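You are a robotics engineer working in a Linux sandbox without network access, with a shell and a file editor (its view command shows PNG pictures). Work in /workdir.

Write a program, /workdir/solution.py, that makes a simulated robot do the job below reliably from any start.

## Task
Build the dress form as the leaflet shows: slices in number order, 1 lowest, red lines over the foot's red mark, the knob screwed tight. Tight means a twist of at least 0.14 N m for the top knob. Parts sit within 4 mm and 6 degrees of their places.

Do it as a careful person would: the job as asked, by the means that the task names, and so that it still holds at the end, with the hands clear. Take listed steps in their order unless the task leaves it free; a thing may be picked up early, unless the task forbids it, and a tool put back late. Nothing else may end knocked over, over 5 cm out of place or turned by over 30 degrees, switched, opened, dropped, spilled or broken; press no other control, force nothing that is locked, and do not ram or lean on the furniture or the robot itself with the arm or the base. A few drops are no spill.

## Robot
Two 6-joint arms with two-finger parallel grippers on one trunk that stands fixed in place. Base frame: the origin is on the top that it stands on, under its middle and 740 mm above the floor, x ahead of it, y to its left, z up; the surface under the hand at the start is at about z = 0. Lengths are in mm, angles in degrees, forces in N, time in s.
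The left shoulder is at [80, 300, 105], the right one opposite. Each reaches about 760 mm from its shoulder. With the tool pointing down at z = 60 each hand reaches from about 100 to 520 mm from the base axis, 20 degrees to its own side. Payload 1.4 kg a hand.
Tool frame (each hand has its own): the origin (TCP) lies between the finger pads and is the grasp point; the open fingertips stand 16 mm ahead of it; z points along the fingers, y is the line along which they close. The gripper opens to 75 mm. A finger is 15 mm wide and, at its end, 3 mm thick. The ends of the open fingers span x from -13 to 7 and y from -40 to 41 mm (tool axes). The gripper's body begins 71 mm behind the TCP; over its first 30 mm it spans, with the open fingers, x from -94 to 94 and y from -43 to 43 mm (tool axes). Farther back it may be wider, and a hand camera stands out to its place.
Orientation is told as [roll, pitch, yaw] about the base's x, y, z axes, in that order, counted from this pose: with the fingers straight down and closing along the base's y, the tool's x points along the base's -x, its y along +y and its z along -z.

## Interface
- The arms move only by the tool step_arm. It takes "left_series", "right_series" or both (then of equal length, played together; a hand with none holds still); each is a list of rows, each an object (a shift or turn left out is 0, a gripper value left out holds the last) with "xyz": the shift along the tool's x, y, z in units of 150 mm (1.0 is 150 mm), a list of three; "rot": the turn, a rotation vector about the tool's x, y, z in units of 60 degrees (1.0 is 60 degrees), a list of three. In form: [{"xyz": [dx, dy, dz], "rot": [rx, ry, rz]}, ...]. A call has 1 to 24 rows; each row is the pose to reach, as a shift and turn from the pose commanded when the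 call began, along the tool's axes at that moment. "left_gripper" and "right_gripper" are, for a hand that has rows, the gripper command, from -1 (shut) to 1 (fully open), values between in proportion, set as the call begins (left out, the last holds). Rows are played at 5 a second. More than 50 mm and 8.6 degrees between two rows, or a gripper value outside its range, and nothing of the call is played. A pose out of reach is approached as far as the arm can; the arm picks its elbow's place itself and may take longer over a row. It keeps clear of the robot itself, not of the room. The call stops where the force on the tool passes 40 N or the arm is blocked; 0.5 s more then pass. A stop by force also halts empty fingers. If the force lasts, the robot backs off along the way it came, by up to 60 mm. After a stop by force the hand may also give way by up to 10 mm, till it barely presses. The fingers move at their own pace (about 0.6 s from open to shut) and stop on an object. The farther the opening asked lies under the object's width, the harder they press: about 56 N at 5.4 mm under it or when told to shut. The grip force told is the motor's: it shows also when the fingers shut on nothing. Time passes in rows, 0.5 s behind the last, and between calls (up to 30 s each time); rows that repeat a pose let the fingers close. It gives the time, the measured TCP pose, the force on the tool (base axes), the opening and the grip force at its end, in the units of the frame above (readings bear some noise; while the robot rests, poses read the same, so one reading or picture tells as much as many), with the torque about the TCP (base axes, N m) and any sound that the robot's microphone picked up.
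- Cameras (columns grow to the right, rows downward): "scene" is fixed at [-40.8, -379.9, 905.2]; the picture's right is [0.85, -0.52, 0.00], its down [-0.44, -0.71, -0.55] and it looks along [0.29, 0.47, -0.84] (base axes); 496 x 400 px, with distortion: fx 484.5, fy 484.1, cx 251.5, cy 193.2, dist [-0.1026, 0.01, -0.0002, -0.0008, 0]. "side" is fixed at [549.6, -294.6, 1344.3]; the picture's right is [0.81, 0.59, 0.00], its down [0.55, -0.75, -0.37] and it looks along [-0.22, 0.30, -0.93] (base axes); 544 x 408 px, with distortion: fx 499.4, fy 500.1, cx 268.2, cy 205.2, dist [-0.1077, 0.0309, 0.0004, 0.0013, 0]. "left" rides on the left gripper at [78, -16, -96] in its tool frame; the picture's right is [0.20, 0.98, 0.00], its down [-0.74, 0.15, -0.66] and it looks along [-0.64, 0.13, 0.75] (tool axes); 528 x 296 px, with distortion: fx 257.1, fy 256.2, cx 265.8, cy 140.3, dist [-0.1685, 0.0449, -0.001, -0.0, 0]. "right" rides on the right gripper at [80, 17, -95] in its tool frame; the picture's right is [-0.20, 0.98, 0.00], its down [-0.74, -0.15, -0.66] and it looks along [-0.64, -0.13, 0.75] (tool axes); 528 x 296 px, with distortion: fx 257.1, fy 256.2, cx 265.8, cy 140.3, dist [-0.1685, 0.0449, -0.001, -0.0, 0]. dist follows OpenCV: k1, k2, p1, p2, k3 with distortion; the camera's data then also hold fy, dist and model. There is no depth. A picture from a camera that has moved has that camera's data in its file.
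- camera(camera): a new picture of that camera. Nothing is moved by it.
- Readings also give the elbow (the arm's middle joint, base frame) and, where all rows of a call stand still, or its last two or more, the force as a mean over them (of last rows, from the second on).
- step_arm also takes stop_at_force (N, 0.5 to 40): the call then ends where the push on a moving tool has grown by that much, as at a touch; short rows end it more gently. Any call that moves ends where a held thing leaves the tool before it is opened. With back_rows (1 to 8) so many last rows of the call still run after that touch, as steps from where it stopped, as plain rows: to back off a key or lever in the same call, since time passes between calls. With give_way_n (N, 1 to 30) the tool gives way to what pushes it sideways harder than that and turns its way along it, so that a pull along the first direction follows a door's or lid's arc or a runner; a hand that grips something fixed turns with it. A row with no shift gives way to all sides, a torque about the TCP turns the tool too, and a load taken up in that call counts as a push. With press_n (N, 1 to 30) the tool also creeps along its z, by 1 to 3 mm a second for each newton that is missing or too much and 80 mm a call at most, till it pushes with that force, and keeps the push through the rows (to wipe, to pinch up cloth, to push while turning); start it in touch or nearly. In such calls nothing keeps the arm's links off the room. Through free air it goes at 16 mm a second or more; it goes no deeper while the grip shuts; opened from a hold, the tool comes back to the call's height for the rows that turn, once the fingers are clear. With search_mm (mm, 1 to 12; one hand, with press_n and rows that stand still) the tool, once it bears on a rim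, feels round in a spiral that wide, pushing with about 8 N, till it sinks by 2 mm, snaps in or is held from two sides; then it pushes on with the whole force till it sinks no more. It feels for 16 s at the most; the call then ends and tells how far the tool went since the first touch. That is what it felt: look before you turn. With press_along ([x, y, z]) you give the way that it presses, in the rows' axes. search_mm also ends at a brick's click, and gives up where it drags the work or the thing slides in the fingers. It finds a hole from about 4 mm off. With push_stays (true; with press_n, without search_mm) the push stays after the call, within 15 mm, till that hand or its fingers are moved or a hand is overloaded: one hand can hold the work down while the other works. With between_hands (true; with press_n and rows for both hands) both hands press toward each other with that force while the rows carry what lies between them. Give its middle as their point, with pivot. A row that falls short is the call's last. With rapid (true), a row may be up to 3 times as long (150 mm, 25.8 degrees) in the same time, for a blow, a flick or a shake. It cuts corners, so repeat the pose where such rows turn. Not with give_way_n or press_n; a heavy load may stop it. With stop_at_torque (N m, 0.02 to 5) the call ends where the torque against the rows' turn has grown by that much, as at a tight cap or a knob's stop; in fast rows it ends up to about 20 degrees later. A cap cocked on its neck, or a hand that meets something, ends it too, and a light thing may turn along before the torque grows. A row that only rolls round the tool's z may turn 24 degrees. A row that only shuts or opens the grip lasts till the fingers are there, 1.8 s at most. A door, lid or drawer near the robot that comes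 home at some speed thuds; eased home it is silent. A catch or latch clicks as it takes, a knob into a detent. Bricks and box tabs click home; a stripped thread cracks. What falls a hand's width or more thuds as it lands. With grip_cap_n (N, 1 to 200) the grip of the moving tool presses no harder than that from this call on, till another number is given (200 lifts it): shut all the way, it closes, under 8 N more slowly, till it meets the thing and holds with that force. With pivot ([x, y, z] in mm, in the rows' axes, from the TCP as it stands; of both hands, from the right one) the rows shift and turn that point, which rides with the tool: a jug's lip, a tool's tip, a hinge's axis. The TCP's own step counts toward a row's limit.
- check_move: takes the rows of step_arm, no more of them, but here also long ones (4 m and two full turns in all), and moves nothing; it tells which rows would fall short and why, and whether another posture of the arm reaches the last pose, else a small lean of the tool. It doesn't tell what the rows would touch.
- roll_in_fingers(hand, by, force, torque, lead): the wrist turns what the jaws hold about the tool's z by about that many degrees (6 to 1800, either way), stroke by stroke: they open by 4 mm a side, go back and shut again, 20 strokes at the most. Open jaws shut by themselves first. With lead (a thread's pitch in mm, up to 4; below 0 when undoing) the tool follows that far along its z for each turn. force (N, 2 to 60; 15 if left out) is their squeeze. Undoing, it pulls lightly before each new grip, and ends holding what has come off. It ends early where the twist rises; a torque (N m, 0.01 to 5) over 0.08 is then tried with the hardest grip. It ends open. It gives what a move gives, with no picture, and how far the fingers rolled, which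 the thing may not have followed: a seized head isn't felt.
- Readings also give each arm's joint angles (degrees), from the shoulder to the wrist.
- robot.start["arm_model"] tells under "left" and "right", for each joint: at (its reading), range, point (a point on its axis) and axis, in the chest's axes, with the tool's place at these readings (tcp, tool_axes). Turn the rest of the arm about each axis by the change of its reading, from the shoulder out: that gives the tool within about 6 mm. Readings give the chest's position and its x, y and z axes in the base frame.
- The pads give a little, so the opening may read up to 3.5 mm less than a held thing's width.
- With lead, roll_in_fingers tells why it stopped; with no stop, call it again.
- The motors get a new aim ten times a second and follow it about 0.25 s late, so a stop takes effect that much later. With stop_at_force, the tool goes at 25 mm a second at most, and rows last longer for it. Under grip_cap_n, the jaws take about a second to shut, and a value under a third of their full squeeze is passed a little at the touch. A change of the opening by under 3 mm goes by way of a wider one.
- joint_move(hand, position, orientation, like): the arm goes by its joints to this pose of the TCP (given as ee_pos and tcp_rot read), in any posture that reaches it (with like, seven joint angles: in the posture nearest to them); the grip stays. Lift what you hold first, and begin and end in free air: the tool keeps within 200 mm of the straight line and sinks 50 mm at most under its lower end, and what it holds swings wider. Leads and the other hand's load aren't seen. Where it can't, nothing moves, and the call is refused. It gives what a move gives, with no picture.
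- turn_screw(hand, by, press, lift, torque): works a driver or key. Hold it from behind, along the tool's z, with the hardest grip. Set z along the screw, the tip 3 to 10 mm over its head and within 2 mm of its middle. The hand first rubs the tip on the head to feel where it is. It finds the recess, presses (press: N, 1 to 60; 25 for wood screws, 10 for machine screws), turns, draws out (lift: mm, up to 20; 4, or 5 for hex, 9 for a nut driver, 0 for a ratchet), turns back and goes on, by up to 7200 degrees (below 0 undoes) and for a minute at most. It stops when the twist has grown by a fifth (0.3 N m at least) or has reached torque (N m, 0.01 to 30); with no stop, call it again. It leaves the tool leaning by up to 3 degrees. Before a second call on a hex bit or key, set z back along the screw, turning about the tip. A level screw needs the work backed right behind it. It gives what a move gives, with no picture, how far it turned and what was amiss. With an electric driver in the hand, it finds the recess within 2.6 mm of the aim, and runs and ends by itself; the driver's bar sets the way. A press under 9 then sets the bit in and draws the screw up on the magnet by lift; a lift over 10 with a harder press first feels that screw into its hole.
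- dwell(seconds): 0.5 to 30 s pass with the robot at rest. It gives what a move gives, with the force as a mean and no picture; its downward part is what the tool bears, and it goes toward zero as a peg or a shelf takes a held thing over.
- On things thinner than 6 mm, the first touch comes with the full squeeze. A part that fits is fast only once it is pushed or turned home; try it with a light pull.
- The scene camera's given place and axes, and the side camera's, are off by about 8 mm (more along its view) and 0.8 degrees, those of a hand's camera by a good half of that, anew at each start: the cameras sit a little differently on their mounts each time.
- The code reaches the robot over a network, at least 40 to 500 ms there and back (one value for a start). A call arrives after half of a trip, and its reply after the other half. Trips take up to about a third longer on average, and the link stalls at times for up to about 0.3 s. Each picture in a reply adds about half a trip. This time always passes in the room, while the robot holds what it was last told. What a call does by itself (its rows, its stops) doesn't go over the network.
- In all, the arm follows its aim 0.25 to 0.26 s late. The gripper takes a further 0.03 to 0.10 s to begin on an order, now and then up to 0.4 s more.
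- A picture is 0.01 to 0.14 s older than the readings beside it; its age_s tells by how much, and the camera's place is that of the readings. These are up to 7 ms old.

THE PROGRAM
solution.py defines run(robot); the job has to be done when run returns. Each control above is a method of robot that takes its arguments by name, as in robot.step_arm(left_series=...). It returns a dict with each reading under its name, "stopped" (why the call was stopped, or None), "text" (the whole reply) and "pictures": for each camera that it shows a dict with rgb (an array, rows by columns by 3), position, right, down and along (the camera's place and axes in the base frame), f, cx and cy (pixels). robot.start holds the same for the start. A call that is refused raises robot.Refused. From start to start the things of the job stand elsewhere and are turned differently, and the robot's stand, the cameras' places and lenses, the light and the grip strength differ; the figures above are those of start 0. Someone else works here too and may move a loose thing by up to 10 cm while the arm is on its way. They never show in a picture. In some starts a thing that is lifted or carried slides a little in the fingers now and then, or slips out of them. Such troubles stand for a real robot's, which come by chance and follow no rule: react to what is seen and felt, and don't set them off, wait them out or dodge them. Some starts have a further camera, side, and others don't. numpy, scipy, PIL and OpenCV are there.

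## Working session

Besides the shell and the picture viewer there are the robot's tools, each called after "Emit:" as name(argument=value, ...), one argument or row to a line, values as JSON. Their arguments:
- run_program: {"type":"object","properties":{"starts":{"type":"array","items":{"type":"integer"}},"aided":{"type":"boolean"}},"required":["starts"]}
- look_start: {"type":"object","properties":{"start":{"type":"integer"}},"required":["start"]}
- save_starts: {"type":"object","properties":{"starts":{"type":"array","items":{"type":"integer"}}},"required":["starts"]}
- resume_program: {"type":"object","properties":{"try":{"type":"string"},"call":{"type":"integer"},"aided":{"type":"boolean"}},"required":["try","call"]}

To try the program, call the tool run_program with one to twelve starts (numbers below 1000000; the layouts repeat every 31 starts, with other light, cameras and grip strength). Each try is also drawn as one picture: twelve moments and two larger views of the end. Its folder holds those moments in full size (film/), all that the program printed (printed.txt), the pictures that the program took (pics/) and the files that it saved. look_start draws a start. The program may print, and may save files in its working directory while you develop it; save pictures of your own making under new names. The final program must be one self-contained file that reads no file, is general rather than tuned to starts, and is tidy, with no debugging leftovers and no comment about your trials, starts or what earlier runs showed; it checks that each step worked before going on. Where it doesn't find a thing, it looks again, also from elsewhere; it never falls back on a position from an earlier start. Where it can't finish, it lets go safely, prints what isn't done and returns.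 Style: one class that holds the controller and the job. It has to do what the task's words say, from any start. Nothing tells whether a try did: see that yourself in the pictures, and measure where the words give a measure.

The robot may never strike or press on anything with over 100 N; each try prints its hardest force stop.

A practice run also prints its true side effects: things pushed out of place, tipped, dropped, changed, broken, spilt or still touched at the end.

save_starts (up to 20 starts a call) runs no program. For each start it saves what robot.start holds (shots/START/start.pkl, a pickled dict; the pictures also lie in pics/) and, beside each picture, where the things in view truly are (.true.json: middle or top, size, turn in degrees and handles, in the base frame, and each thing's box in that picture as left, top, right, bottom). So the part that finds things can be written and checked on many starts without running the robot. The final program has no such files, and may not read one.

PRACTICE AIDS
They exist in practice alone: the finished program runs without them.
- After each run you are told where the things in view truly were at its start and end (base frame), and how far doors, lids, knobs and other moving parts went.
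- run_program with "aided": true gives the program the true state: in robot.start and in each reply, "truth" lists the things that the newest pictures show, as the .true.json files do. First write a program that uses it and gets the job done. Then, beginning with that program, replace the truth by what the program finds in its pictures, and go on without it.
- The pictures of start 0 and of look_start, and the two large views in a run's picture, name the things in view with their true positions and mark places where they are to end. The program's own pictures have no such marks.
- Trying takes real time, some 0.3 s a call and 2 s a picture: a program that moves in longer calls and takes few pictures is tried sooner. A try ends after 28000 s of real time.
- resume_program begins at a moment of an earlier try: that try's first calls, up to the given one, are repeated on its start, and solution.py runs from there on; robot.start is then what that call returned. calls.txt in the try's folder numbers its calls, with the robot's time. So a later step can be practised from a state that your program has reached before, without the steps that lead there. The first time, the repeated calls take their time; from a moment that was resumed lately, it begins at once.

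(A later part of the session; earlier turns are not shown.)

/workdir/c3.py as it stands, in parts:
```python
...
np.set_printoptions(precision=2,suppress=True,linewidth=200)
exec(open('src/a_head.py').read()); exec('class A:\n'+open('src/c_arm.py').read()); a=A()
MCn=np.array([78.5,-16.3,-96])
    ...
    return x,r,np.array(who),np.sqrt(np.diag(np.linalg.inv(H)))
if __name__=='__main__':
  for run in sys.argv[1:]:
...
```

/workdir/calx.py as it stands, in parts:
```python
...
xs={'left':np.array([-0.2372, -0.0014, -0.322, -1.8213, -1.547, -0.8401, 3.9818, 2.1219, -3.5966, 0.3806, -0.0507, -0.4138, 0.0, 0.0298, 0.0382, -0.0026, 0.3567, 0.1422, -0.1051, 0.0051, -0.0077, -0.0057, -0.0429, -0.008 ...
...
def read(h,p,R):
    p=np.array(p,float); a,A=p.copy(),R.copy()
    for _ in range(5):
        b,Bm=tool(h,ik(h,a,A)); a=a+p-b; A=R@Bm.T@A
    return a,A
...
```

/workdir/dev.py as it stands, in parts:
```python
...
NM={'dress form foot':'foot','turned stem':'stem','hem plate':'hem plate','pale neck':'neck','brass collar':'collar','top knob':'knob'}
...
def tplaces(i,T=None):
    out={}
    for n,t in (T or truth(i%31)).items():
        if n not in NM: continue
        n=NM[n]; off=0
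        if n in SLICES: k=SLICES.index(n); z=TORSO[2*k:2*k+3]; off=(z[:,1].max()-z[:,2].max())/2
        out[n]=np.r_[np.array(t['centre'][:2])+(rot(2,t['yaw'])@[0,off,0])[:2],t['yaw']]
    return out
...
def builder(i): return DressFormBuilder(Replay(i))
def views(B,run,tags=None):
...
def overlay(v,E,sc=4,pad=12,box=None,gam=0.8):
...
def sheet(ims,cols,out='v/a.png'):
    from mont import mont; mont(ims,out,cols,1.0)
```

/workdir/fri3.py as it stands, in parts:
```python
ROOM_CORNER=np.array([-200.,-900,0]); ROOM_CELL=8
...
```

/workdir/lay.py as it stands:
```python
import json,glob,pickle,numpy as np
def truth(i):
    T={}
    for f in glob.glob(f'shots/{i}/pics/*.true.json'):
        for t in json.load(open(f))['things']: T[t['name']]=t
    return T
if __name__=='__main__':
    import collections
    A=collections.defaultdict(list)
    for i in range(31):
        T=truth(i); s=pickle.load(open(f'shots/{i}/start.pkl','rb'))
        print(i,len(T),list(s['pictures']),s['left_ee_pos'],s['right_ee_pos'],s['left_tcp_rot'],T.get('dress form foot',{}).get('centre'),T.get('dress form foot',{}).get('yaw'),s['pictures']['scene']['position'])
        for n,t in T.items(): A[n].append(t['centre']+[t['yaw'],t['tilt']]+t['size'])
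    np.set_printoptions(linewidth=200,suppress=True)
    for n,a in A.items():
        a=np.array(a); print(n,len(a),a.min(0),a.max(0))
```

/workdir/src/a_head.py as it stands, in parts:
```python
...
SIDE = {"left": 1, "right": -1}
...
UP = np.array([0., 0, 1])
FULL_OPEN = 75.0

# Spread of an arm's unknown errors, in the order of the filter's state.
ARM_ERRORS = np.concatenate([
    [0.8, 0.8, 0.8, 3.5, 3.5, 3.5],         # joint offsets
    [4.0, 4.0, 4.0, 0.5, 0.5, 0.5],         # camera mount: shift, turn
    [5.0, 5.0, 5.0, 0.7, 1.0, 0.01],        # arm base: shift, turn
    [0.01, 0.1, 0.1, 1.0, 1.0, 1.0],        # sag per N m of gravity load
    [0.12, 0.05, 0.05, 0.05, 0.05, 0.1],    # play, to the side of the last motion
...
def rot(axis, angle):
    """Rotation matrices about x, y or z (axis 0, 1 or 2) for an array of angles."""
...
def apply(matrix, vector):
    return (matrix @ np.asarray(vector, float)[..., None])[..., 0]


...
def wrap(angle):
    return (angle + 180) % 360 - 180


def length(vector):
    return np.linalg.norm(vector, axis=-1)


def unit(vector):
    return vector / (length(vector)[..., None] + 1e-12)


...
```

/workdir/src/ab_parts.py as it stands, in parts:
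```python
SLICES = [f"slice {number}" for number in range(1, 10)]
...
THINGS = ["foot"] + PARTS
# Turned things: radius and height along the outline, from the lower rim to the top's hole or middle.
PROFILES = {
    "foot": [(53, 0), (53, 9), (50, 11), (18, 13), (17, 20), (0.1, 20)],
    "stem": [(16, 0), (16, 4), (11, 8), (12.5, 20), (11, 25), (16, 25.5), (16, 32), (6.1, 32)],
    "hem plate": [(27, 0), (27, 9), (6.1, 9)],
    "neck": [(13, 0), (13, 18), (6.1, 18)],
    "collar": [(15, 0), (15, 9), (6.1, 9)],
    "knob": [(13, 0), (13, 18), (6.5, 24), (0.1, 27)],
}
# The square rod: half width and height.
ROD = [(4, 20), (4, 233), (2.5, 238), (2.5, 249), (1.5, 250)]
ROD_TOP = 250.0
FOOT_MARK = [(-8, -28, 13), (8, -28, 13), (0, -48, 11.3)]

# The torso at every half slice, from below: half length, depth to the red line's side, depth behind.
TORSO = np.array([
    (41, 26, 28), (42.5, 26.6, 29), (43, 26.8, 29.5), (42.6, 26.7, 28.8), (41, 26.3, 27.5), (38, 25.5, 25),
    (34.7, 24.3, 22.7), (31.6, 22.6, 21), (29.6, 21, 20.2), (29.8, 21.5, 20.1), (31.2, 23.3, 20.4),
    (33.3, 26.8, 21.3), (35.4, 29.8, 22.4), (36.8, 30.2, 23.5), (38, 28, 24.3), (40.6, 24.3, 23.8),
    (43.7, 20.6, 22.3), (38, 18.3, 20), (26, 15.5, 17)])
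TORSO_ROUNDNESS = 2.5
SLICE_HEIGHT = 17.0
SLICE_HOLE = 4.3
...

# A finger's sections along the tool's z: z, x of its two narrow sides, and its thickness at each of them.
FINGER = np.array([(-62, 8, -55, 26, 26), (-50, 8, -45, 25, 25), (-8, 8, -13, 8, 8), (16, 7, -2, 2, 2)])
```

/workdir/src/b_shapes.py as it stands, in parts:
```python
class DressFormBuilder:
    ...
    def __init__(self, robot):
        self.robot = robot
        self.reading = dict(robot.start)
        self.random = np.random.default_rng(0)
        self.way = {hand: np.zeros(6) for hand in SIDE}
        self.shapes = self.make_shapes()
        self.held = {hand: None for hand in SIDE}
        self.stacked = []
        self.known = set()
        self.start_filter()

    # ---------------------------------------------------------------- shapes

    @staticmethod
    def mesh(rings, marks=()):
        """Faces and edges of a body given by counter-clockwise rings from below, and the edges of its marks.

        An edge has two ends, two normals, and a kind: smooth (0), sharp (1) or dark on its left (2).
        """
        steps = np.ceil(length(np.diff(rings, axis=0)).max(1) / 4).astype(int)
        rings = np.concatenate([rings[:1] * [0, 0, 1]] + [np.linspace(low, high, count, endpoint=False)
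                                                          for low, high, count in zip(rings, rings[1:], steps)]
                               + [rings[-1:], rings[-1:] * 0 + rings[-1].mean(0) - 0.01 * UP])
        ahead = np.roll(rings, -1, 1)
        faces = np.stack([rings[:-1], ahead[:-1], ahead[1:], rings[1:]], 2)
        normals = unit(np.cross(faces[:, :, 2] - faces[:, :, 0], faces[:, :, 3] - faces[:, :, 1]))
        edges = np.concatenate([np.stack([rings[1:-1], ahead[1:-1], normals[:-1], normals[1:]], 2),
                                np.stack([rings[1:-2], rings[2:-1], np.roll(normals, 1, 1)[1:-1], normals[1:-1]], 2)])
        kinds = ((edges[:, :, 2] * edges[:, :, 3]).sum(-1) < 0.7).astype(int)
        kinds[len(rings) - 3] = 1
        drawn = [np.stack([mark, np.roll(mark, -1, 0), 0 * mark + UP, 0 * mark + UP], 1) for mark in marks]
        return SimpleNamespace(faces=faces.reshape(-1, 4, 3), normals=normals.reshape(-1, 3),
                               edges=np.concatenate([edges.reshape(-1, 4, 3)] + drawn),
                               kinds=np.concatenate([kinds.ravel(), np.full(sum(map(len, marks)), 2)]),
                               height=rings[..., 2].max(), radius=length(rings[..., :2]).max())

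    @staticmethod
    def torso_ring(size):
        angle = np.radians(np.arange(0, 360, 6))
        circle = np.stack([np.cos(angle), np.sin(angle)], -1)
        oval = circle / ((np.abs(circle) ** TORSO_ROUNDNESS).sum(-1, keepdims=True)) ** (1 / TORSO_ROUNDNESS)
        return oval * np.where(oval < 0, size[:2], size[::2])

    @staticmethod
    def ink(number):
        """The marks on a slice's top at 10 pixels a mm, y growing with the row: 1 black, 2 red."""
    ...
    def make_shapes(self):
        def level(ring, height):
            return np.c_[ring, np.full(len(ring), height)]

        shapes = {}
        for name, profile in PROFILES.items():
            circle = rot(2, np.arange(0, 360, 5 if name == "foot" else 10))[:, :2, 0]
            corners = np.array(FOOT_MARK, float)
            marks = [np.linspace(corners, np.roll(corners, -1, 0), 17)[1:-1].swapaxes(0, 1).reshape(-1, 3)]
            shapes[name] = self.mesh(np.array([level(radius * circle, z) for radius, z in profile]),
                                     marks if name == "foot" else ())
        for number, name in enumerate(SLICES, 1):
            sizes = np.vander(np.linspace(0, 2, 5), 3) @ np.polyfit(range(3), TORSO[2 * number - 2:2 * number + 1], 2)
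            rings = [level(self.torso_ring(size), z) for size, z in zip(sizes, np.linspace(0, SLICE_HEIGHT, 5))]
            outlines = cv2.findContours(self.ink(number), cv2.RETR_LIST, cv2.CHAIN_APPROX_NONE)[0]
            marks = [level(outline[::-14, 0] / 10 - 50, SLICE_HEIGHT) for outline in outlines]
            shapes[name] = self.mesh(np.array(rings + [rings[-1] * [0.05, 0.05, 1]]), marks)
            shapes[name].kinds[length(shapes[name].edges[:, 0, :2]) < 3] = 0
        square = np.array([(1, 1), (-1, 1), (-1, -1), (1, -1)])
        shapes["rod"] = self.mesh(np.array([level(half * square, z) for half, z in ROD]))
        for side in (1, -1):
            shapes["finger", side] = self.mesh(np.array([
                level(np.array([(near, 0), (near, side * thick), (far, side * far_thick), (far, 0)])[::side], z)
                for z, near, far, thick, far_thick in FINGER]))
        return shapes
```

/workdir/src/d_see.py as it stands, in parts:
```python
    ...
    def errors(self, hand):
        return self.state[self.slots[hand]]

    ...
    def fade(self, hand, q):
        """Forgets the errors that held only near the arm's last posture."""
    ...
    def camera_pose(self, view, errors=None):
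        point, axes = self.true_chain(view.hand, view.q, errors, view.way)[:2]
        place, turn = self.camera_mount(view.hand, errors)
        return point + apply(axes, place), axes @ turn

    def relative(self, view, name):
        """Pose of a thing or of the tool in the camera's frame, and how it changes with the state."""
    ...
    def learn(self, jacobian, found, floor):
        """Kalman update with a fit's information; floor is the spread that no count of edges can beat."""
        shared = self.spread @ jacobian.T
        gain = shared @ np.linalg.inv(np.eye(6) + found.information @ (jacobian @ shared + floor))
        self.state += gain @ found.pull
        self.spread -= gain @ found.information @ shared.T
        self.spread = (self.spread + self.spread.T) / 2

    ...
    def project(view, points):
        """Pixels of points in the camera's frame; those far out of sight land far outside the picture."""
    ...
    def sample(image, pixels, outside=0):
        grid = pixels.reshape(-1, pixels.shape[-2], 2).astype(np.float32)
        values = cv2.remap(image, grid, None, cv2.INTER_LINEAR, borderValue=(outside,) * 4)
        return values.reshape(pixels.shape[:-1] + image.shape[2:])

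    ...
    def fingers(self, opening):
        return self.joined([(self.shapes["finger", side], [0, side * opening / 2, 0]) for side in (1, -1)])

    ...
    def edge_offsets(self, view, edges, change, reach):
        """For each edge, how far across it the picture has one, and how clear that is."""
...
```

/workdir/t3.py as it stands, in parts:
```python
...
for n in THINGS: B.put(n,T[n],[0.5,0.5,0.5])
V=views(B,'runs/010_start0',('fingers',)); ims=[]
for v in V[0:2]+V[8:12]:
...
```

View /workdir/v/a.png

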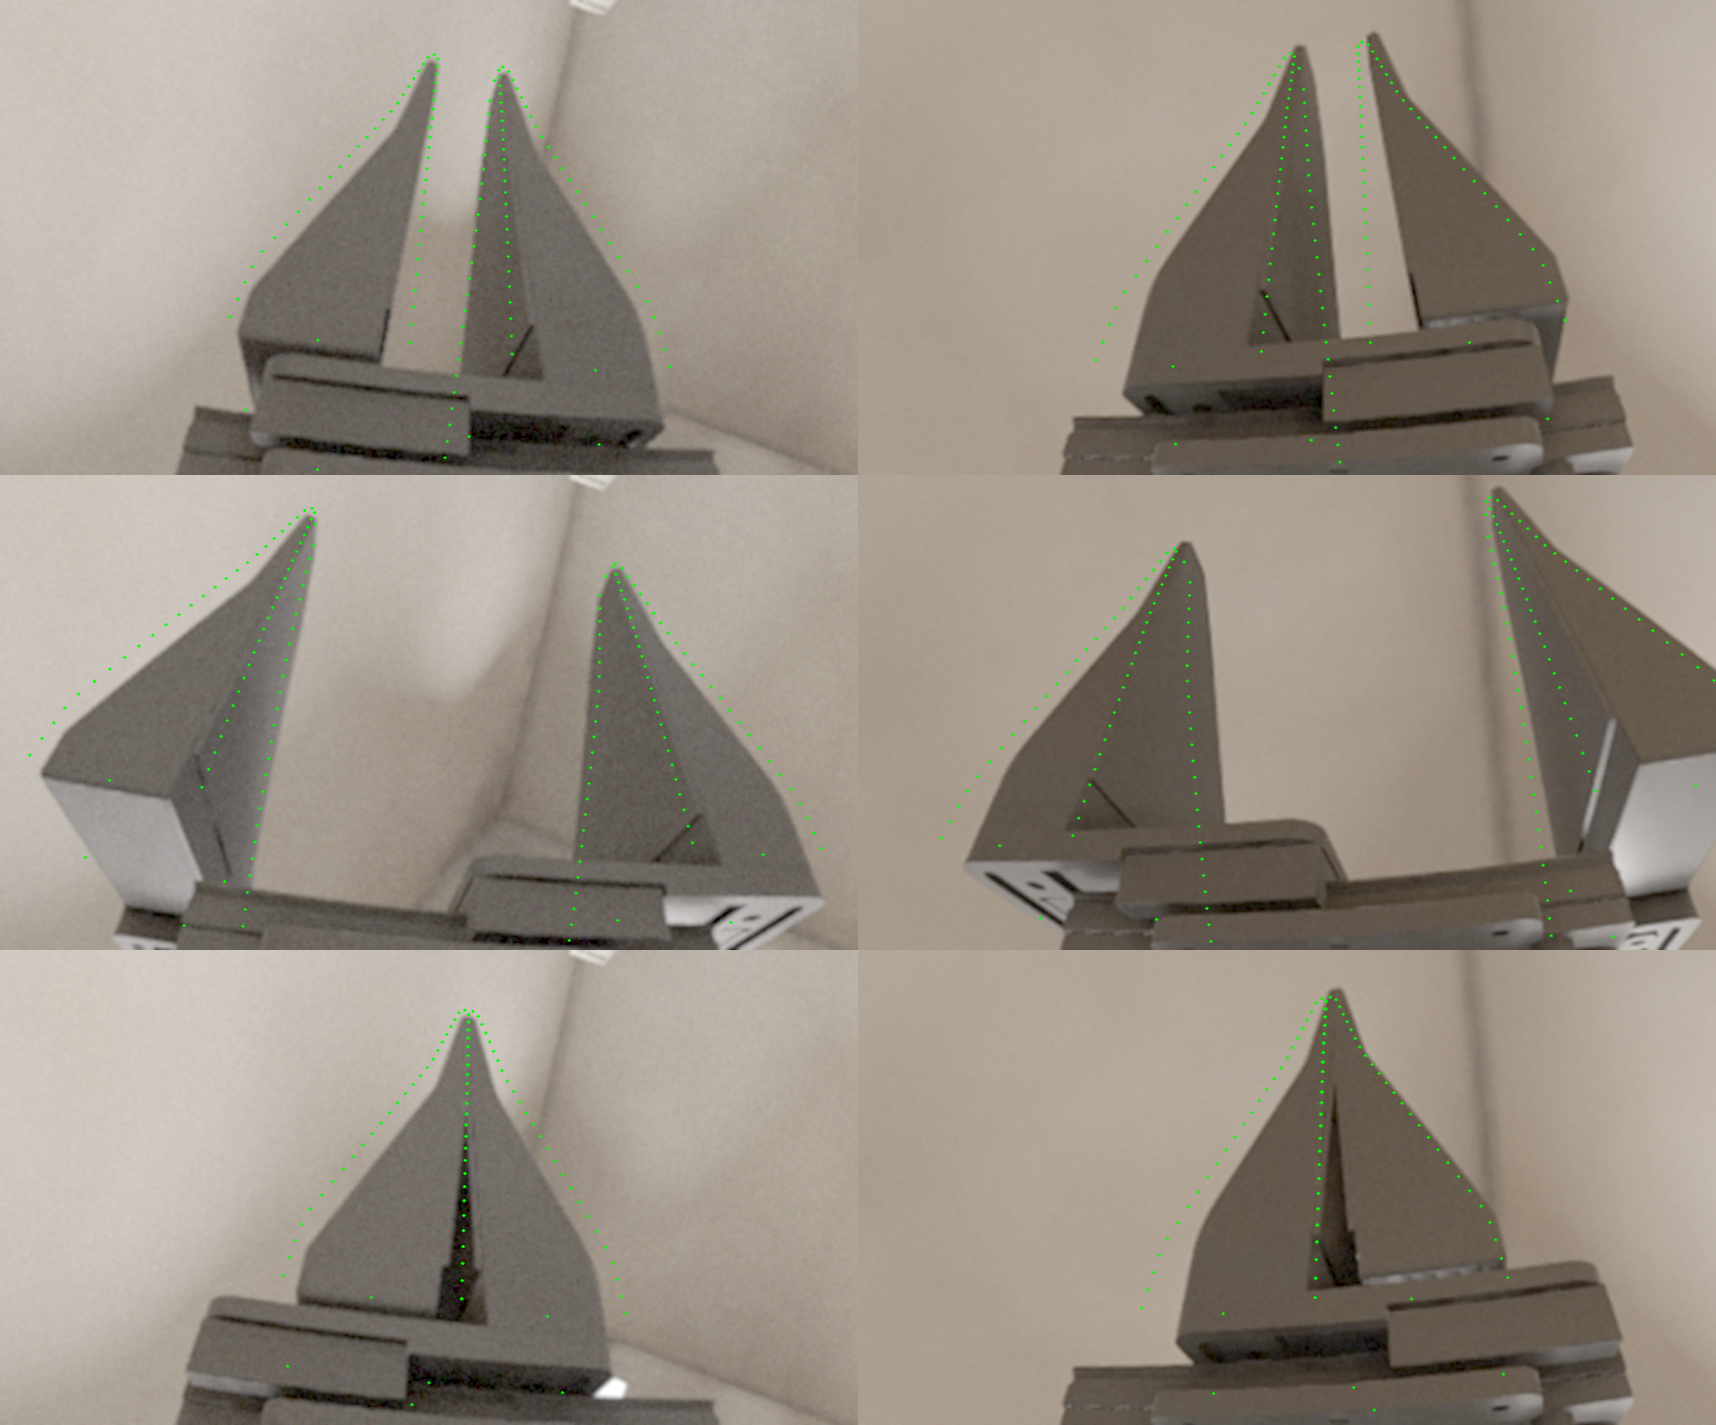

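```bash
cd /workdir && python3 - <<'E'
s=open('src/ab_parts.py').read()
a=s.index("# A finger's sections")
s=s[:a]+'''# A finger's sections along the tool's z: z, x of the near and the far side, inner and outer y of the near side.
FINGER = np.array([(-60, 8, -52, 3, 24), (-49, 8, -44, 2.5, 23), (-4, 7.3, -11, 0, 5), (15.5, 7, -2, 0, 1.5)])
'''
open('src/ab_parts.py','w').write(s)
s=open('src/b_shapes.py').read()
s=s.replace('''                level(np.array([(near, 0), (near, side * thick), (far, side * far_thick), (far, 0)])[::side], z)
                for z, near, far, thick, far_thick in FINGER]))''','''                level(np.array([(near, inner), (near, outer), (far, outer), (far, 0)])[::side] * [1, side], z)
                for z, near, far, inner, outer in FINGER]))
            shapes["finger", side].kinds[:] = 0''')
open('src/b_shapes.py','w').write(s)
E
cat > ba.py <<'E'
"joint fit of shape numbers and calibration"
import dev
from dev import *
G=dev.__dict__
G['PROFILES']={k:np.array(v,float) for k,v in PROFILES.items()}; G['FOOT_MARK']=np.array(FOOT_MARK,float); G['ROD']=np.array(ROD,float); G['FINGER']=FINGER.astype(float); G['RND']=np.array([TORSO_ROUNDNESS])
PR=G['PROFILES']; PAR=[]
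def par(arr,idx,sd,names): PAR.append((arr,idx,sd,names,arr[idx]))
for n,a in PR.items():
    for i in range(len(a)):
        if a[i,0]>1: par(a,(i,0),1.0 if 0<i and n in('foot','stem','knob') else 0.3,[n])
        if i>0: par(a,(i,1),0.05 if a[i,1]==a[:,1].max() else 1.5,[n])
for i in range(3):
    for j in range(3): par(G['FOOT_MARK'],(i,j),2 if j<2 else 0.5,['foot'])
for i in range(19):
    for j in range(3): par(TORSO,(i,j),1.5,[SLICES[k] for k in range(9) if 2*k<=i<=2*k+2])
par(G['RND'],0,0.2,SLICES)
for i in range(4):
    for j in range(5): par(G['FINGER'],(i,j),0.5 if i==3 and j<2 else 0.1 if (j==3 and i>1) or (i==0 and j==0) else 3,['tool'])
def shapes(B): G['TORSO_ROUNDNESS']=G['RND'][0]; return B.make_shapes()
def shape_of(B,v,n,S=None):
    old=B.shapes; B.shapes=S or old; s=B.fingers(v.opening) if n=='tool' else B.shapes[n]; B.shapes=old; return s
def solve(sets,iters=6,free=True):
    "sets: list of (builder, [(view,[names])], prior state, prior spread)"
    npar=len(PAR)
    for it in range(iters):
        B0=sets[0][0]; S0=shapes(B0); D={}
        for k,(arr,idx,sd,names,_) in enumerate(PAR):
            if not free: break
            arr[idx]+=1e-4; S=shapes(B0); arr[idx]-=1e-4; D[k]=S
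        Hs=np.diag([1/p[2]**2 for p in PAR]); gs=np.array([(p[4]-p[0][p[1]])/p[2]**2 for p in PAR]); keep=[]; st={}
        for B,obs,x0,P0 in sets:
            B.shapes=S0; ns=len(B.state); N=ns+npar; H=np.zeros((N,N)); g=np.zeros(N); H[:ns,:ns]=np.linalg.inv(P0); g[:ns]=H[:ns,:ns]@(x0-B.state)
            for v,names in obs:
                Hv=np.zeros((N,N)); gv=np.zeros(N); dr=B.slots[v.hand][-6:]; v.fits={}
                for n in names:
                    p,R,J=B.relative(v,n); sh=shape_of(B,v,n); cover=v.hand_depth
                    if n=='tool': cover=np.full_like(cover,1e4); cover[215:]=1
                    if not(0<B.project(v,p)[0]<528 and 0<B.project(v,p)[1]<296 and p[2]<520): continue
                    f=B.fit(v,sh,p,R,np.diag([2,2,2,.5,.5,.5])**2*(1 if it<2 else 0.2),cover)
                    if f is None or (n!='tool' and f.share<0.6) or f.agreement<0.45: continue
                    e=f.edges; v.fits[n]=f; off,clear=B.edge_offsets(v,e,np.zeros(6),3 if it<2 else 1.2)
                    w=e.weight*clear/(1+(off/(2 if it<2 else 0.7))**2)/0.6**2; lever=apply(e.motion,e.across)
                    mid=lambda s:B.project(v,f.point+s.edges[:,:2].mean(1)@f.axes.T)
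                    m0=mid(sh); idx=length(e.pixels[:,None]-m0).argmin(1); A=np.zeros((len(off),N)); A[:,:ns]=lever@J
                    for k in D:
                        if n in PAR[k][3]:
                            s=shape_of(B,v,n,D[k])
                            if len(s.edges)==len(sh.edges): A[:,ns+k]=((mid(s)-m0)[idx]*e.across).sum(-1)/1e-4
                    r=off+lever@f.change; Hv+=A.T*w@A; gv+=A.T@(w*r); st.setdefault(n,[]).append(np.r_[np.average(np.abs(off),weights=w),f.score,f.change[:3]]) if p[2]<280 else 0
                K=np.linalg.solve(Hv[np.ix_(dr,dr)]+np.diag(1/ARM_ERRORS[-6:]**2),Hv[dr]).T
                H+=Hv-K@Hv[dr]; g+=gv-K@gv[dr]; H[dr]=0; H[:,dr]=0; H[dr,dr]=1; g[dr]=0
            Ki=np.linalg.inv(H[:ns,:ns]); Hs+=H[ns:,ns:]-H[ns:,:ns]@Ki@H[:ns,ns:]; gs+=g[ns:]-H[ns:,:ns]@Ki@g[:ns]; keep.append((B,Ki,H[:ns,ns:],g[:ns]))
        ds=np.linalg.solve(Hs,gs)*free
        for (arr,idx,*_),d in zip(PAR,ds): arr[idx]+=d
        for B,Ki,C,g in keep: B.state+=Ki@(g-C@ds)
        print(it,np.abs(ds).max().round(2),np.mean([np.mean(a,0) for a in st.values()],0),np.vstack(sum(st.values(),[]))[:,2:].std(0),flush=True)
    for B,*_ in sets: B.shapes=shapes(B)
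    return st,np.sqrt(np.diag(np.linalg.inv(Hs)))
def show():
    for n,a in PR.items(): print(n,a.round(1).tolist())
    print(G['FOOT_MARK'].round(1).tolist(),G['RND']); print(TORSO.round(1).tolist()); print(G['FINGER'].round(1).tolist())
if __name__=='__main__':
    from cal0 import xs
    B=builder(0); T=tplaces(0)
    for n in THINGS: B.put(n,T[n],[1,1,2])
    x0,P0=B.state.copy(),B.spread.copy()
    for h in SIDE: x=xs[h]; B.state[B.slots[h][:36]]=np.r_[x[:12],x[30:36],x[12:30]]
    V=views(B,'runs/010_start0')
    st,sd=solve([(B,[(v,['tool'] if v.tag=='fingers' else THINGS) for v in V],x0,P0)],7)
    show()
    for n,a in st.items(): print(n,len(a),np.mean(a,0),(B.state[B.slots[n]]-T[n]) if n in T else '')
    for h in SIDE: print(B.errors(h))
    pickle.dump(B.state,open('v/state0.pkl','wb'))
    ims=[overlay(v,[v.fits[NM[v.tag[5:]]].edges],300,5) for v in V if v.tag[:4]=='part' and NM[v.tag[5:]] in v.fits and NM[v.tag[5:]] in('foot','stem','knob','slice 9')]
    ims+=[overlay(v,[v.fits['tool'].edges],300,5) for v in V if v.tag=='fingers'][::3]
    sheet(ims,5)
E
time python3 ba.py
```

```text
0 10.6 [ 0.42  0.66  1.1  -0.69  2.3 ] [2.44 2.07 2.13]
1 4.5 [ 0.35  0.71 -0.15 -0.04  0.44] [0.72 0.47 1.07]
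2 2.96 [ 0.26  0.71 -0.14  0.08  0.1 ] [0.39 0.41 0.52]
3 2.32 [ 0.25  0.72 -0.14  0.07  0.12] [0.39 0.4  0.51]
4 1.76 [ 0.25  0.72 -0.14  0.07  0.12] [0.4  0.41 0.52]
5 0.36 [ 0.25  0.72 -0.13  0.07  0.12] [0.4  0.42 0.52]
6 0.34 [ 0.25  0.72 -0.13  0.08  0.12] [0.4  0.42 0.52]
foot [[51.6, 0.0], [53.6, 8.4], [52.7, 12.2], [19.8, 13.0], [17.0, 20.0], [0.1, 20.0]]
stem [[16.0, 0.0], [16.0, 4.0], [11.7, 9.2], [13.0, 15.8], [11.8, 24.9], [15.6, 25.9], [16.0, 32.0], [5.8, 31.9]]
hem plate [[26.4, 0.0], [26.6, 8.9], [5.9, 8.9]]
neck [[12.9, 0.0], [13.1, 18.1], [5.8, 17.9]]
collar [[14.6, 0.0], [14.7, 9.0], [6.0, 8.9]]
knob [[11.5, 0.0], [12.7, 18.9], [3.7, 25.9], [0.1, 27.0]]
[[-9.2, -27.7, 13.3], [10.2, -27.5, 13.5], [0.8, -51.2, 13.4]] [2.4]
[[40.9, 25.4, 27.5], [42.5, 26.7, 28.8], [43.1, 27.1, 29.7], [42.2, 27.1, 28.6], [41.2, 26.5, 28.4], [38.3, 25.2, 25.5], [35.1, 24.0, 23.1], [31.7, 21.8, 20.8], [29.5, 20.8, 19.7], [30.3, 21.5, 19.7], [31.4, 23.0, 20.7], [33.2, 26.7, 22.0], [35.5, 30.0, 22.6], [37.1, 29.0, 23.4], [38.5, 28.0, 24.3], [41.5, 24.2, 23.2], [43.6, 20.3, 22.3], [38.3, 17.6, 19.6], [25.2, 15.6, 16.9]]
[[-60.0, 8.5, -52.0, 1.4, 24.0], [-55.1, 8.6, -45.5, 2.0, 24.0], [-13.7, 8.7, -25.8, 0.2, 6.7], [14.1, 7.6, -5.3, -0.1, 2.3]]
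tool 12 [ 0.19  0.82 -0.02  0.08 -0.09] 
foot 16 [ 0.23  0.74 -0.28  0.05  0.15] [ 0.04  0.21 -0.52]
slice 3 13 [ 0.27  0.65 -0.21  0.17  0.24] [-0.97  0.53  0.54]
slice 2 10 [ 0.27  0.69 -0.13  0.23  0.51] [-0.1   0.56  0.05]
slice 5 16 [ 0.25  0.72  0.06 -0.1   0.01] [-0.42 -1.07 -0.37]
slice 8 14 [ 0.29  0.65 -0.23  0.21 -0.13] [ 0.12  0.39 -0.17]
neck 18 [ 0.17  0.83 -0.13 -0.03 -0.16] [-0.48  0.06 -2.79]
slice 9 17 [ 0.3   0.62 -0.07 -0.03  0.45] [ 0.78 -0.73  0.02]
slice 1 20 [ 0.27  0.7  -0.01  0.01  0.07] [ 0.45 -0.36 -0.21]
slice 4 13 [ 0.28  0.67 -0.21  0.29  0.34] [0.49 1.03 0.35]
stem 15 [ 0.22  0.77 -0.42  0.25  0.33] [-0.33  0.5   1.06]
hem plate 6 [0.2  0.77 0.12 0.21 0.23] [0.86 1.28 0.79]
collar 14 [ 0.19  0.79 -0.09 -0.13 -0.1 ] [-0.17 -0.9  -0.5 ]
slice 7 12 [ 0.26  0.73 -0.22 -0.11  0.06] [ 0.28 -0.65 -0.03]
knob 16 [ 0.38  0.6  -0.06  0.24 -0.02] [-0.23 -0.37  0.01]
slice 6 4 [ 0.25  0.74 -0.24 -0.12 -0.03] [-0.6  -0.43 -0.01]
[-0.28  0.31 -0.68 -2.2  -1.17 -0.32  5.66  3.16 -3.97  0.53 -0.16  0.23 -6.85  1.58  0.1   0.11 -0.92  0.    0.    0.04  0.1   0.43 -0.21  0.43 -0.03  0.03  0.02 -0.01 -0.04  0.01  0.    0.   -0.
  0.06  0.32  0.1   0.    0.    0.    0.    0.    0.  ]
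[ 0.08  0.61  0.06  1.87  0.79 -2.72 -2.83 -1.88 -8.83  0.34  0.14 -0.05  9.56  2.69 -2.07 -0.04 -1.34 -0.    0.    0.05 -0.02  0.07  1.27  0.14 -0.08 -0.05  0.05  0.01  0.03 -0.04  0.    0.    0.
  0.16 -0.15  0.03  0.    0.    0.    0.    0.    0.  ]
real	3m16.519s
user	6m1.739s
sys	0m7.076s
```

View /workdir/v/a.png

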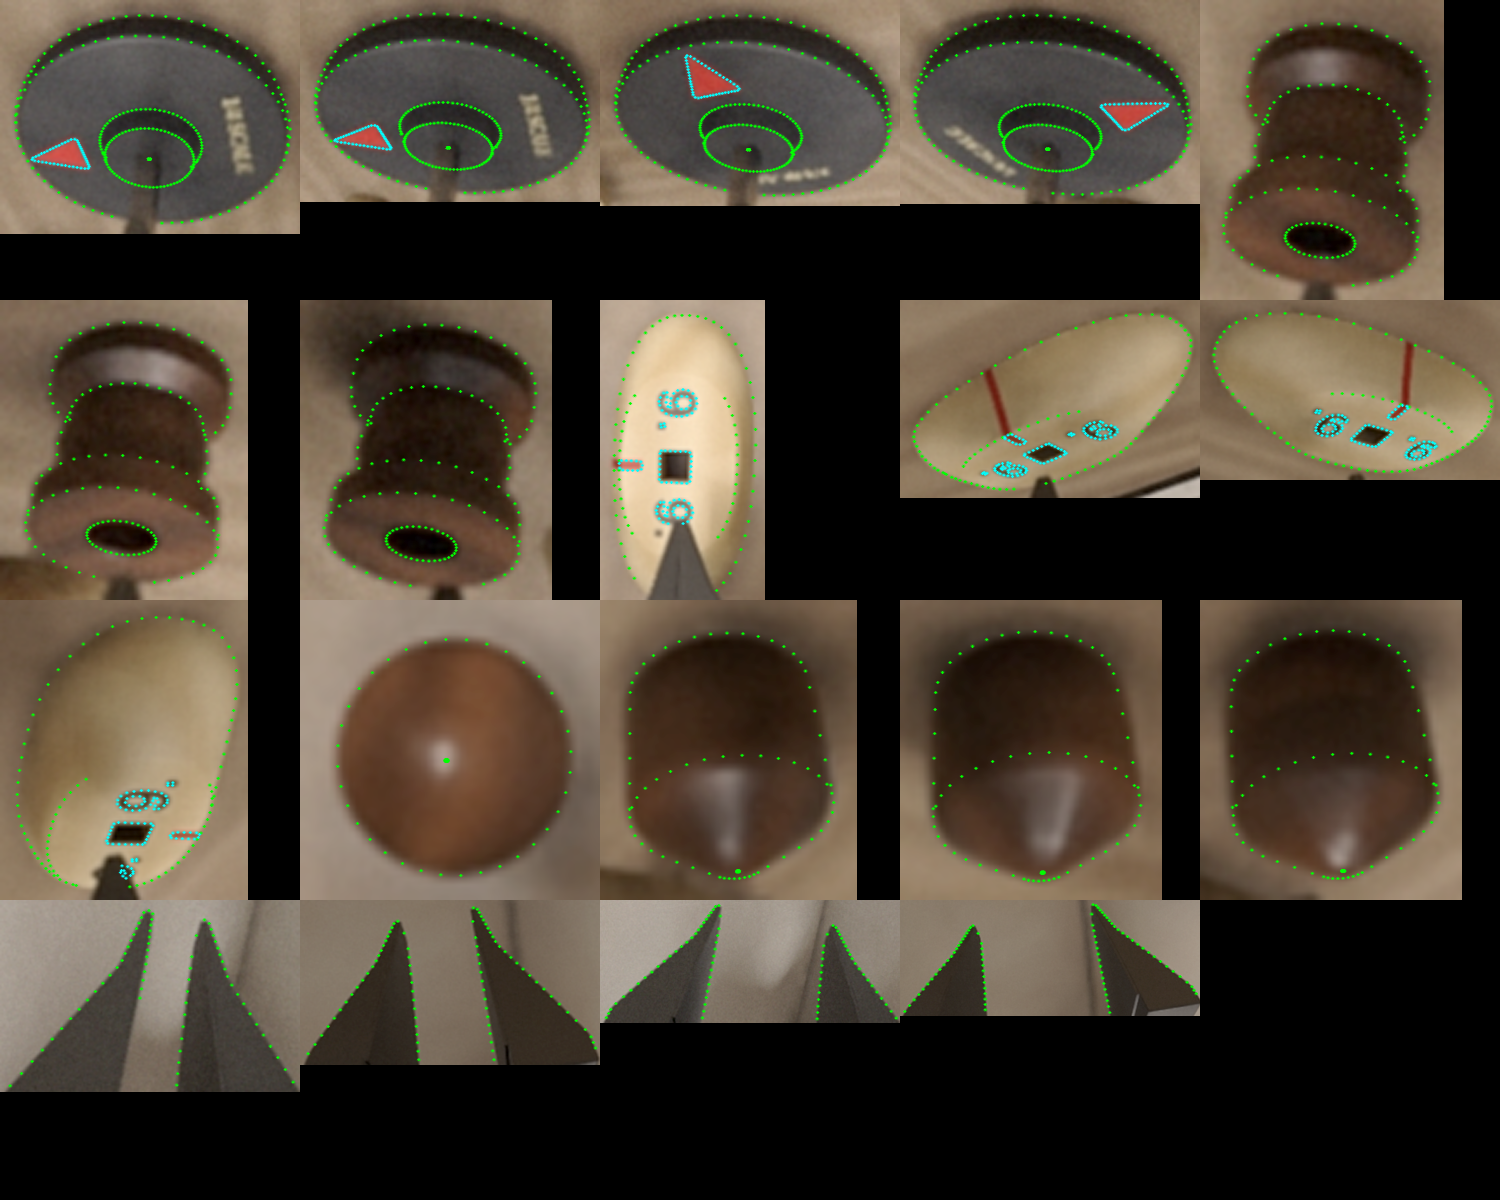

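```bash
cd /workdir && python3 - <<'E'
s=open('src/ab_parts.py').read()
a=s.index("PROFILES = {"); b=s.index("# The square rod")
s=s[:a]+'''PROFILES = {
    "foot": [(52, 0), (53.3, 8), (52.7, 12.2), (19.8, 13), (17, 20), (0.1, 20)],
    "stem": [(16, 0), (16, 4), (11.7, 9.2), (13, 15.8), (11.8, 24.9), (15.6, 25.9), (16, 32), (5.8, 32)],
    "hem plate": [(26.5, 0), (26.6, 9), (5.9, 9)],
    "neck": [(12.9, 0), (13.1, 18), (5.8, 18)],
    "collar": [(14.6, 0), (14.7, 9), (6, 9)],
    "knob": [(11.5, 0), (12.7, 17.5), (11, 20.4), (3.7, 25.9), (0.1, 27)],
}
# How their colour differs from the table's, as logarithms of the ratios in red, green and blue.
TINTS = {"foot": (-0.7, -0.55, -0.4), "stem": (-0.5, -0.65, -0.6), "hem plate": (-0.2, -0.35, -0.4),
         "neck": (0.3, 0.3, 0.2), "collar": (0.0, -0.15, -0.7), "knob": (-0.5, -0.65, -0.6)}
'''+s[b:]
s=s.replace("[(-8, -28, 13), (8, -28, 13), (0, -48, 11.3)]","[(-9.7, -27.6, 13.3), (9.7, -27.6, 13.3), (0, -51.2, 13.3)]")
a=s.index("TORSO = np.array(["); b=s.index("SLICE_HEIGHT")
s=s[:a]+'''TORSO = np.array([
    (40.9, 25.4, 27.5), (42.5, 26.7, 28.8), (43.1, 27.1, 29.7), (42.2, 27.1, 28.6), (41.2, 26.5, 28.4),
    (38.3, 25.2, 25.5), (35.1, 24.0, 23.1), (31.7, 21.8, 20.8), (29.5, 20.8, 19.7), (30.3, 21.5, 19.7),
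    (31.4, 23.0, 20.7), (33.2, 26.7, 22.0), (35.5, 30.0, 22.6), (37.1, 29.0, 23.4), (38.5, 28.0, 24.3),
    (41.5, 24.2, 23.2), (43.6, 20.3, 22.3), (38.3, 17.6, 19.6), (25.2, 15.6, 16.9)])
TORSO_ROUNDNESS = 2.4
'''+s[b:]
a=s.index("FINGER = np.array")
s=s[:a]+'''FINGER = np.array([(-60, 8.5, -52, 1.4, 24), (-55.1, 8.6, -45.5, 2, 24), (-13.7, 8.7, -25.8, 0.2, 6.7),
                   (14.1, 7.6, -5.3, -0.1, 2.3)])
'''
open('src/ab_parts.py','w').write(s)
s=open('src/a_head.py').read()
s=s.replace("FULL_OPEN = 75.0\n","FULL_OPEN = 75.0\nROOM_CORNER, ROOM_SIZE, ROOM_CELL = np.array([-96., -600, 0]), np.array([864, 1504, 400]), 8\n")
open('src/a_head.py','w').write(s)
s=open('src/b_shapes.py').read()
s=s.replace("        self.shapes = self.make_shapes()\n","        self.shapes = self.make_shapes()\n        self.patterns = self.make_patterns()\n")
s+='''    @staticmethod
    def markings(colour):
        """Fine detail in brightness and in redness, from a view from above at 1.5 mm a pixel."""
        tone = np.log(colour + 0.08)
        tone = np.dstack([tone[..., 1], tone[..., 0] - tone[..., 1]])
        return cv2.GaussianBlur(tone, (0, 0), 0.5) - cv2.GaussianBlur(tone, (0, 0), 3)

    def make_patterns(self):
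        """Each slice's markings at every 5 degrees of yaw, and the weight of each pixel."""
        patterns, weights = [], []
        for number in range(1, 10):
            top = np.zeros((1001, 1001), np.uint8)
            cv2.fillPoly(top, [np.round(500 + 10 * self.torso_ring(TORSO[2 * number])).astype(np.int32)], 1)
            colours = np.float32([(0.72, 0.62, 0.48), (0.9, 0.8, 0.62), (0.25, 0.22, 0.18), (0.8, 0.2, 0.15)])
            image = cv2.GaussianBlur(np.dstack([colours[top + self.ink(number)], top]), (0, 0), 11)
            for yaw in range(0, 360, 5):
                turn = 15 * rot(2, -yaw)[:2, :2]
                small = cv2.warpAffine(image, np.c_[turn, 500 - turn @ [32, 32]], (65, 65),
                                       flags=cv2.WARP_INVERSE_MAP, borderMode=cv2.BORDER_REPLICATE)
                weights.append(np.repeat(small[..., 3].ravel(), 2))
                pattern = self.markings(small[..., :3]).ravel()
                patterns.append(pattern * weights[-1] / np.sqrt(pattern ** 2 @ weights[-1]))
        return np.array(patterns), np.array(weights)

'''
open('src/b_shapes.py','w').write(s)
E
cat > src/e_find.py <<'E'

    # ---------------------------------------------------------------- finding things

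    def observe(self, view, name):
        """Looks for a thing where it is believed to be and learns from it. Gives the fit, if it is in sight."""
        self.fade(view.hand, view.q)
        point, axes, jacobian = self.relative(view, name)
        if not 0.5 * length(point) < point[2] < 600:
            return None
        floor = np.diag([0.15, 0.15, 0.2 + 0.004 * point[2], 0.7, 0.7, 0.7]) ** 2
        expected = jacobian @ self.spread @ jacobian.T + floor
        slack = np.diag([1, 1, 1, 0.3, 0.3, 0.3]) ** 2
        found = self.fit(view, self.shapes[name], point, axes, expected + slack, self.cover(view, name))
        if found is None or found.share < 0.55:
            return None
        change = np.linalg.solve(np.linalg.inv(expected) + found.information, found.pull)
        found.surprise = np.sqrt(change @ np.linalg.solve(expected, change))
        found.good = found.score > 0.4 and found.agreement > 0.4 and found.surprise < 6
        if found.good:
            self.learn(jacobian, found, floor)
        return found

    def observe_fingers(self, view):
        """Learns from the fingers' outline how the camera sits on the hand."""
        point, axes, jacobian = self.relative(view, "tool")
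        floor = np.diag([0.3, 0.3, 0.8, 0.5, 0.5, 0.5]) ** 2
        cover = np.full_like(view.hand_depth, 1e4)
        cover[-80:] = 1
        found = self.fit(view, self.fingers(view.opening), point, axes, jacobian @ self.spread @ jacobian.T + floor, cover)
        if found and found.score > 0.5:
            self.learn(jacobian, found, floor)
        return found

    def cover(self, view, name):
        """Depth of what may hide a thing: the hand, its load, and the form as far as it is built."""
        return view.hand_depth

    def from_above(self, view, height, step):
        """A view laid out on a level plane, y growing with the row: colours, where they are valid, and the grid."""
        x, y = (np.arange(0, size, step, np.float32) + low for low, size in zip(ROOM_CORNER[:2], ROOM_SIZE))
        grid = np.dstack(np.broadcast_arrays(x, y[:, None], np.float32(height))).astype(np.float32)
        camera, turn = self.camera_pose(view)
        points = (grid - np.float32(camera)) @ np.float32(turn)
        pixels = self.project(view, points)
        free = np.float32(cv2.erode(view.hand_depth, np.ones((7, 7))) > 1e3)
        valid = (self.sample(free, pixels) > 0.99) & (length(points) < 2.6 * (camera[2] - height))
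        colour = self.sample(view.light, pixels)
        colour[~valid] = np.median(view.light, (0, 1))
        return colour, valid, grid

    @staticmethod
    def peaks(response, count, apart):
        """Rows and columns of the highest local maxima."""
        row, column = np.nonzero((response == cv2.dilate(response, np.ones((apart, apart)))) & (response > 0))
        best = np.argsort(-response[row, column])[:count]
        return list(zip(row[best], column[best]))

    def spot_slices(self, view):
        """The slices that a view shows, known by their marks: name, place, yaw and likeness."""
        colour, valid, grid = self.from_above(view, SLICE_HEIGHT, 1.5)
        detail = self.markings(colour)
        holes = -cv2.GaussianBlur(detail[..., 0], (0, 0), 1.6) * cv2.GaussianBlur(colour[..., 0], (0, 0), 8) ** 2
        spots = [(column + dx, row + dy) for row, column in self.peaks(holes * valid, 60, 5)
                 for dx in (-0.5, 0, 0.5) for dy in (-0.5, 0, 0.5)]
        if not spots:
            return []
        layers = cv2.split(detail)
        patches = np.array([np.dstack([cv2.getRectSubPix(layer, (65, 65), spot) for layer in layers]).ravel()
                            for spot in spots])
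        patterns, weights = self.patterns
        likeness = patches @ patterns.T / np.sqrt(patches ** 2 @ weights.T + 1e-6)
        camera, turn = self.camera_pose(view)
        sightings = []
        while likeness.max() > 0.6:
            spot, pattern = np.unravel_index(np.argmax(likeness), likeness.shape)
            point = grid[0, 0] + np.r_[1.5 * np.array(spots[spot]), 0]
            sightings.append(SimpleNamespace(name=SLICES[pattern // 72], place=np.r_[point[:2], 5 * (pattern % 72)],
                                             likeness=likeness.max(), view=view, ray=unit(point - camera) @ turn))
            likeness[length(np.array(spots) - spots[spot]) < 20] = 0
        return sightings

    def calibrate_roughly(self, views):
        """Fits the arms' errors and the slices' places to the rays along which the slices' holes were seen."""
        start, stiffness = self.state.copy(), np.linalg.inv(self.spread)
        for scales in ((60, 40, 25, 15, 10, 6), (10, 6, 4, 3)):
            sightings = [sighting for view in views for sighting in self.spot_slices(view)]
            for name in {sighting.name for sighting in sightings}:
                own = [sighting for sighting in sightings if sighting.name == name]
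                places = np.array([sighting.place for sighting in own])
                support = (length(places[:, None, :2] - places[:, :2]) < 1.5 * scales[0]) @ [s.likeness ** 6 for s in own]
                self.put(name, places[np.argmax(support + [s.likeness / 100 for s in own])], 0)
                stiffness[self.slots[name][:2], self.slots[name][:2]] = 1e-4
                stiffness[self.slots[name][2], self.slots[name][2]] = 1 / 4 ** 2
                start[self.slots[name]] = self.state[self.slots[name]]
            for scale in scales:
                information, pull = stiffness.copy(), stiffness @ (start - self.state)
                for sighting in sightings:
                    point, axes, jacobian = self.relative(sighting.view, sighting.name)
                    rim = SLICE_HEIGHT * axes[:, 2]
                    across = np.eye(3) - np.outer(sighting.ray, sighting.ray)
                    lever = across @ (jacobian[:3] + np.radians(np.cross(jacobian[3:].T, rim)).T)
                    miss = -across @ (point + rim)
                    weight = 1 / (1 + (length(miss) / scale) ** 2) ** 2 / (0.7 * scale) ** 2
                    information += weight * lever.T @ lever
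                    pull += weight * lever.T @ miss
                self.state += np.linalg.solve(information, pull)
        self.spread = np.linalg.inv(information)

    def spot_turned(self, name, views):
        """Places that stand out from the table as a turned thing would, the likeliest first."""
        tint, size = np.float32(TINTS[name]), self.shapes[name].radius / 3
        total, count = 0, 0.5
        for view in views:
            colour, valid, grid = self.from_above(view, min(self.shapes[name].height / 2, 14), 3)
            tone = np.log(colour + 0.08)
            inner = cv2.GaussianBlur(tone, (0, 0), 0.35 * size)
            around = np.median([np.roll(inner, np.round(1.9 * size * way[:2, 0]).astype(int), (0, 1))
                                for way in rot(2, np.arange(0, 360, 45))], 0)
            total = total + valid * np.maximum(1.2 - length(inner - around - tint) / length(tint), 0)
            count = count + valid
        response = cv2.GaussianBlur(np.float32(total / count), (0, 0), 0.4 * size)
        for other in self.known - {name} - set(self.stacked):
            response[length(grid[..., :2] - self.place(other)[0][:2]) < 0.6 * self.shapes[other].radius + 3] = 0
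        return [np.r_[grid[spot][:2], 0] for spot in self.peaks(response, 6, 9)]

    def mark_yaw(self, place, views):
        """The foot's yaw, by the redness round its top."""
        yaws = np.arange(0, 360, 3)
        ring = np.r_[place[:2], 0] + rot(2, yaws) @ np.mean(FOOT_MARK, 0)
        redness = 0
        for view in views:
            camera, turn = self.camera_pose(view)
            colour = self.sample(view.light, self.project(view, (ring - camera) @ turn))
            redness = redness + np.maximum(colour[:, 0] - 1.7 * colour[:, 1], 0)
        return yaws[np.argmax(ndimage.gaussian_filter1d(redness, 3, mode="wrap"))]

    def try_place(self, name, place, views):
        """How well the views bear out that a thing is at a place; the filter is left as it was."""
        saved = self.state.copy(), self.spread.copy(), dict(self.posture), set(self.known)
        self.put(name, place, [4, 4, 5])
        scores = []
        for view in sorted(views, key=lambda view: length(self.relative(view, name)[0])):
            found = self.observe(view, name)
            if found:
                scores.append(found.score * found.agreement * (1 if found.good else 0.5))
            if len(scores) == 5:
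                break
        place = self.state[self.slots[name]]
        self.state, self.spread, self.posture, self.known = saved
        return sum(scores) / (len(scores) + 0.3), place

    def find(self, name, views):
        """Searches the views for a thing. Tells whether it was found."""
        self.known.discard(name)
        if name in SLICES:
            places = [seen.place for view in views for seen in self.spot_slices(view) if seen.name == name]
        else:
            places = self.spot_turned(name, views)
        if name == "foot":
            places = [np.r_[place[:2], self.mark_yaw(place, views)] for place in places]
        trials = [self.try_place(name, place, views) for place in places]
        self.trials = trials
        score, place = max(trials, key=lambda trial: trial[0], default=(0, None))
        if score < 0.25:
            return False
        self.put(name, place, [2, 2, 4])
        for view in views:
            self.observe(view, name)
        return True
E
cat > t4.py <<'E'
from dev import *
for run in sys.argv[1:]:
    i=int(run.split('start')[1]); B=builder(i); T=tplaces(i); V=views(B,run,('survey',)); t=time.time()
    B.calibrate_roughly(V); t1=time.time()-t
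    S=[s for v in V for s in B.spot_slices(v)]
    def err(n): d=B.state[B.slots[n]]-T[n]; d[2]=wrap(d[2]); return d
    bad=[(s.name[-1],round(float(s.likeness),2),min(T,key=lambda n:length(T[n][:2]-s.place[:2]))[-1],int(min(length(T[n][:2]-s.place[:2]) for n in T))) for s in S if length(s.place[:2]-T[s.name][:2])>25]
    print(run,round(t1,1),'sightings',np.bincount([int(s.name[-1]) for s in S])[1:],np.percentile([s.likeness for s in S],[10,50,90]),'bad',bad)
    E=np.array([err(n) for n in SLICES if n in B.known]); print(' rough',E.mean(0),E.std(0))
    st=[]
    for v in V:
        f=B.observe_fingers(v) if v in V[:2]+V[12:14] else None
        for n in sorted(B.known):
            f=B.observe(v,n)
            if f: st.append([f.score,f.agreement,f.surprise,f.good])
    st=np.array(st); print(' fits',len(st),st.mean(0),np.percentile(st[:,0],[2,10]),np.percentile(st[:,1],[2,10]),np.percentile(st[:,2],[50,90,98]))
    E=np.array([err(n) for n in SLICES if n in B.known]); print(' fine',E.mean(0),E.std(0),round(time.time()-t,1))
    for n in PROFILES:
        ok=B.find(n,V); print('  ',n,ok,err(n)[:2+(n=='foot')],[(round(float(s),2),min(T,key=lambda m:length(T[m][:2]-p[:2]))[:4] if min(length(T[m][:2]-p[:2]) for m in T)<15 else '') for s,p in B.trials])
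    print(' ',round(time.time()-t,1),B.errors('left')[:17],'\n',B.errors('right')[:17])
    pickle.dump((B.state,B.spread,B.known),open(f'v/st{i}.pkl','wb'))
E
export OMP_NUM_THREADS=1 OPENBLAS_NUM_THREADS=1; (python3 t4.py runs/010_start0 > v/o1.txt 2>&1 &  python3 t4.py runs/011_start5 > v/o2.txt 2>&1; wait); cat v/o1.txt v/o2.txt
```

```text
Traceback (most recent call last):
  File "/workdir/t4.py", line 4, in <module>
    B.calibrate_roughly(V); t1=time.time()-t
    ~~~~~~~~~~~~~~~~~~~^^^
  File "<string>", line 811, in calibrate_roughly
  File "<string>", line 793, in spot_slices
cv2.error: OpenCV(4.12.0) :-1: error: (-5:Bad argument) in function 'getRectSubPix'
> Overload resolution failed:
>  - Can't parse 'center'. Sequence item with index 1 has a wrong type
>  - Can't parse 'center'. Sequence item with index 1 has a wrong type

Traceback (most recent call last):
  File "/workdir/t4.py", line 4, in <module>
    B.calibrate_roughly(V); t1=time.time()-t
    ~~~~~~~~~~~~~~~~~~~^^^
  File "<string>", line 811, in calibrate_roughly
  File "<string>", line 793, in spot_slices
cv2.error: OpenCV(4.12.0) :-1: error: (-5:Bad argument) in function 'getRectSubPix'
> Overload resolution failed:
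>  - Can't parse 'center'. Sequence item with index 1 has a wrong type
>  - Can't parse 'center'. Sequence item with index 1 has a wrong type
```

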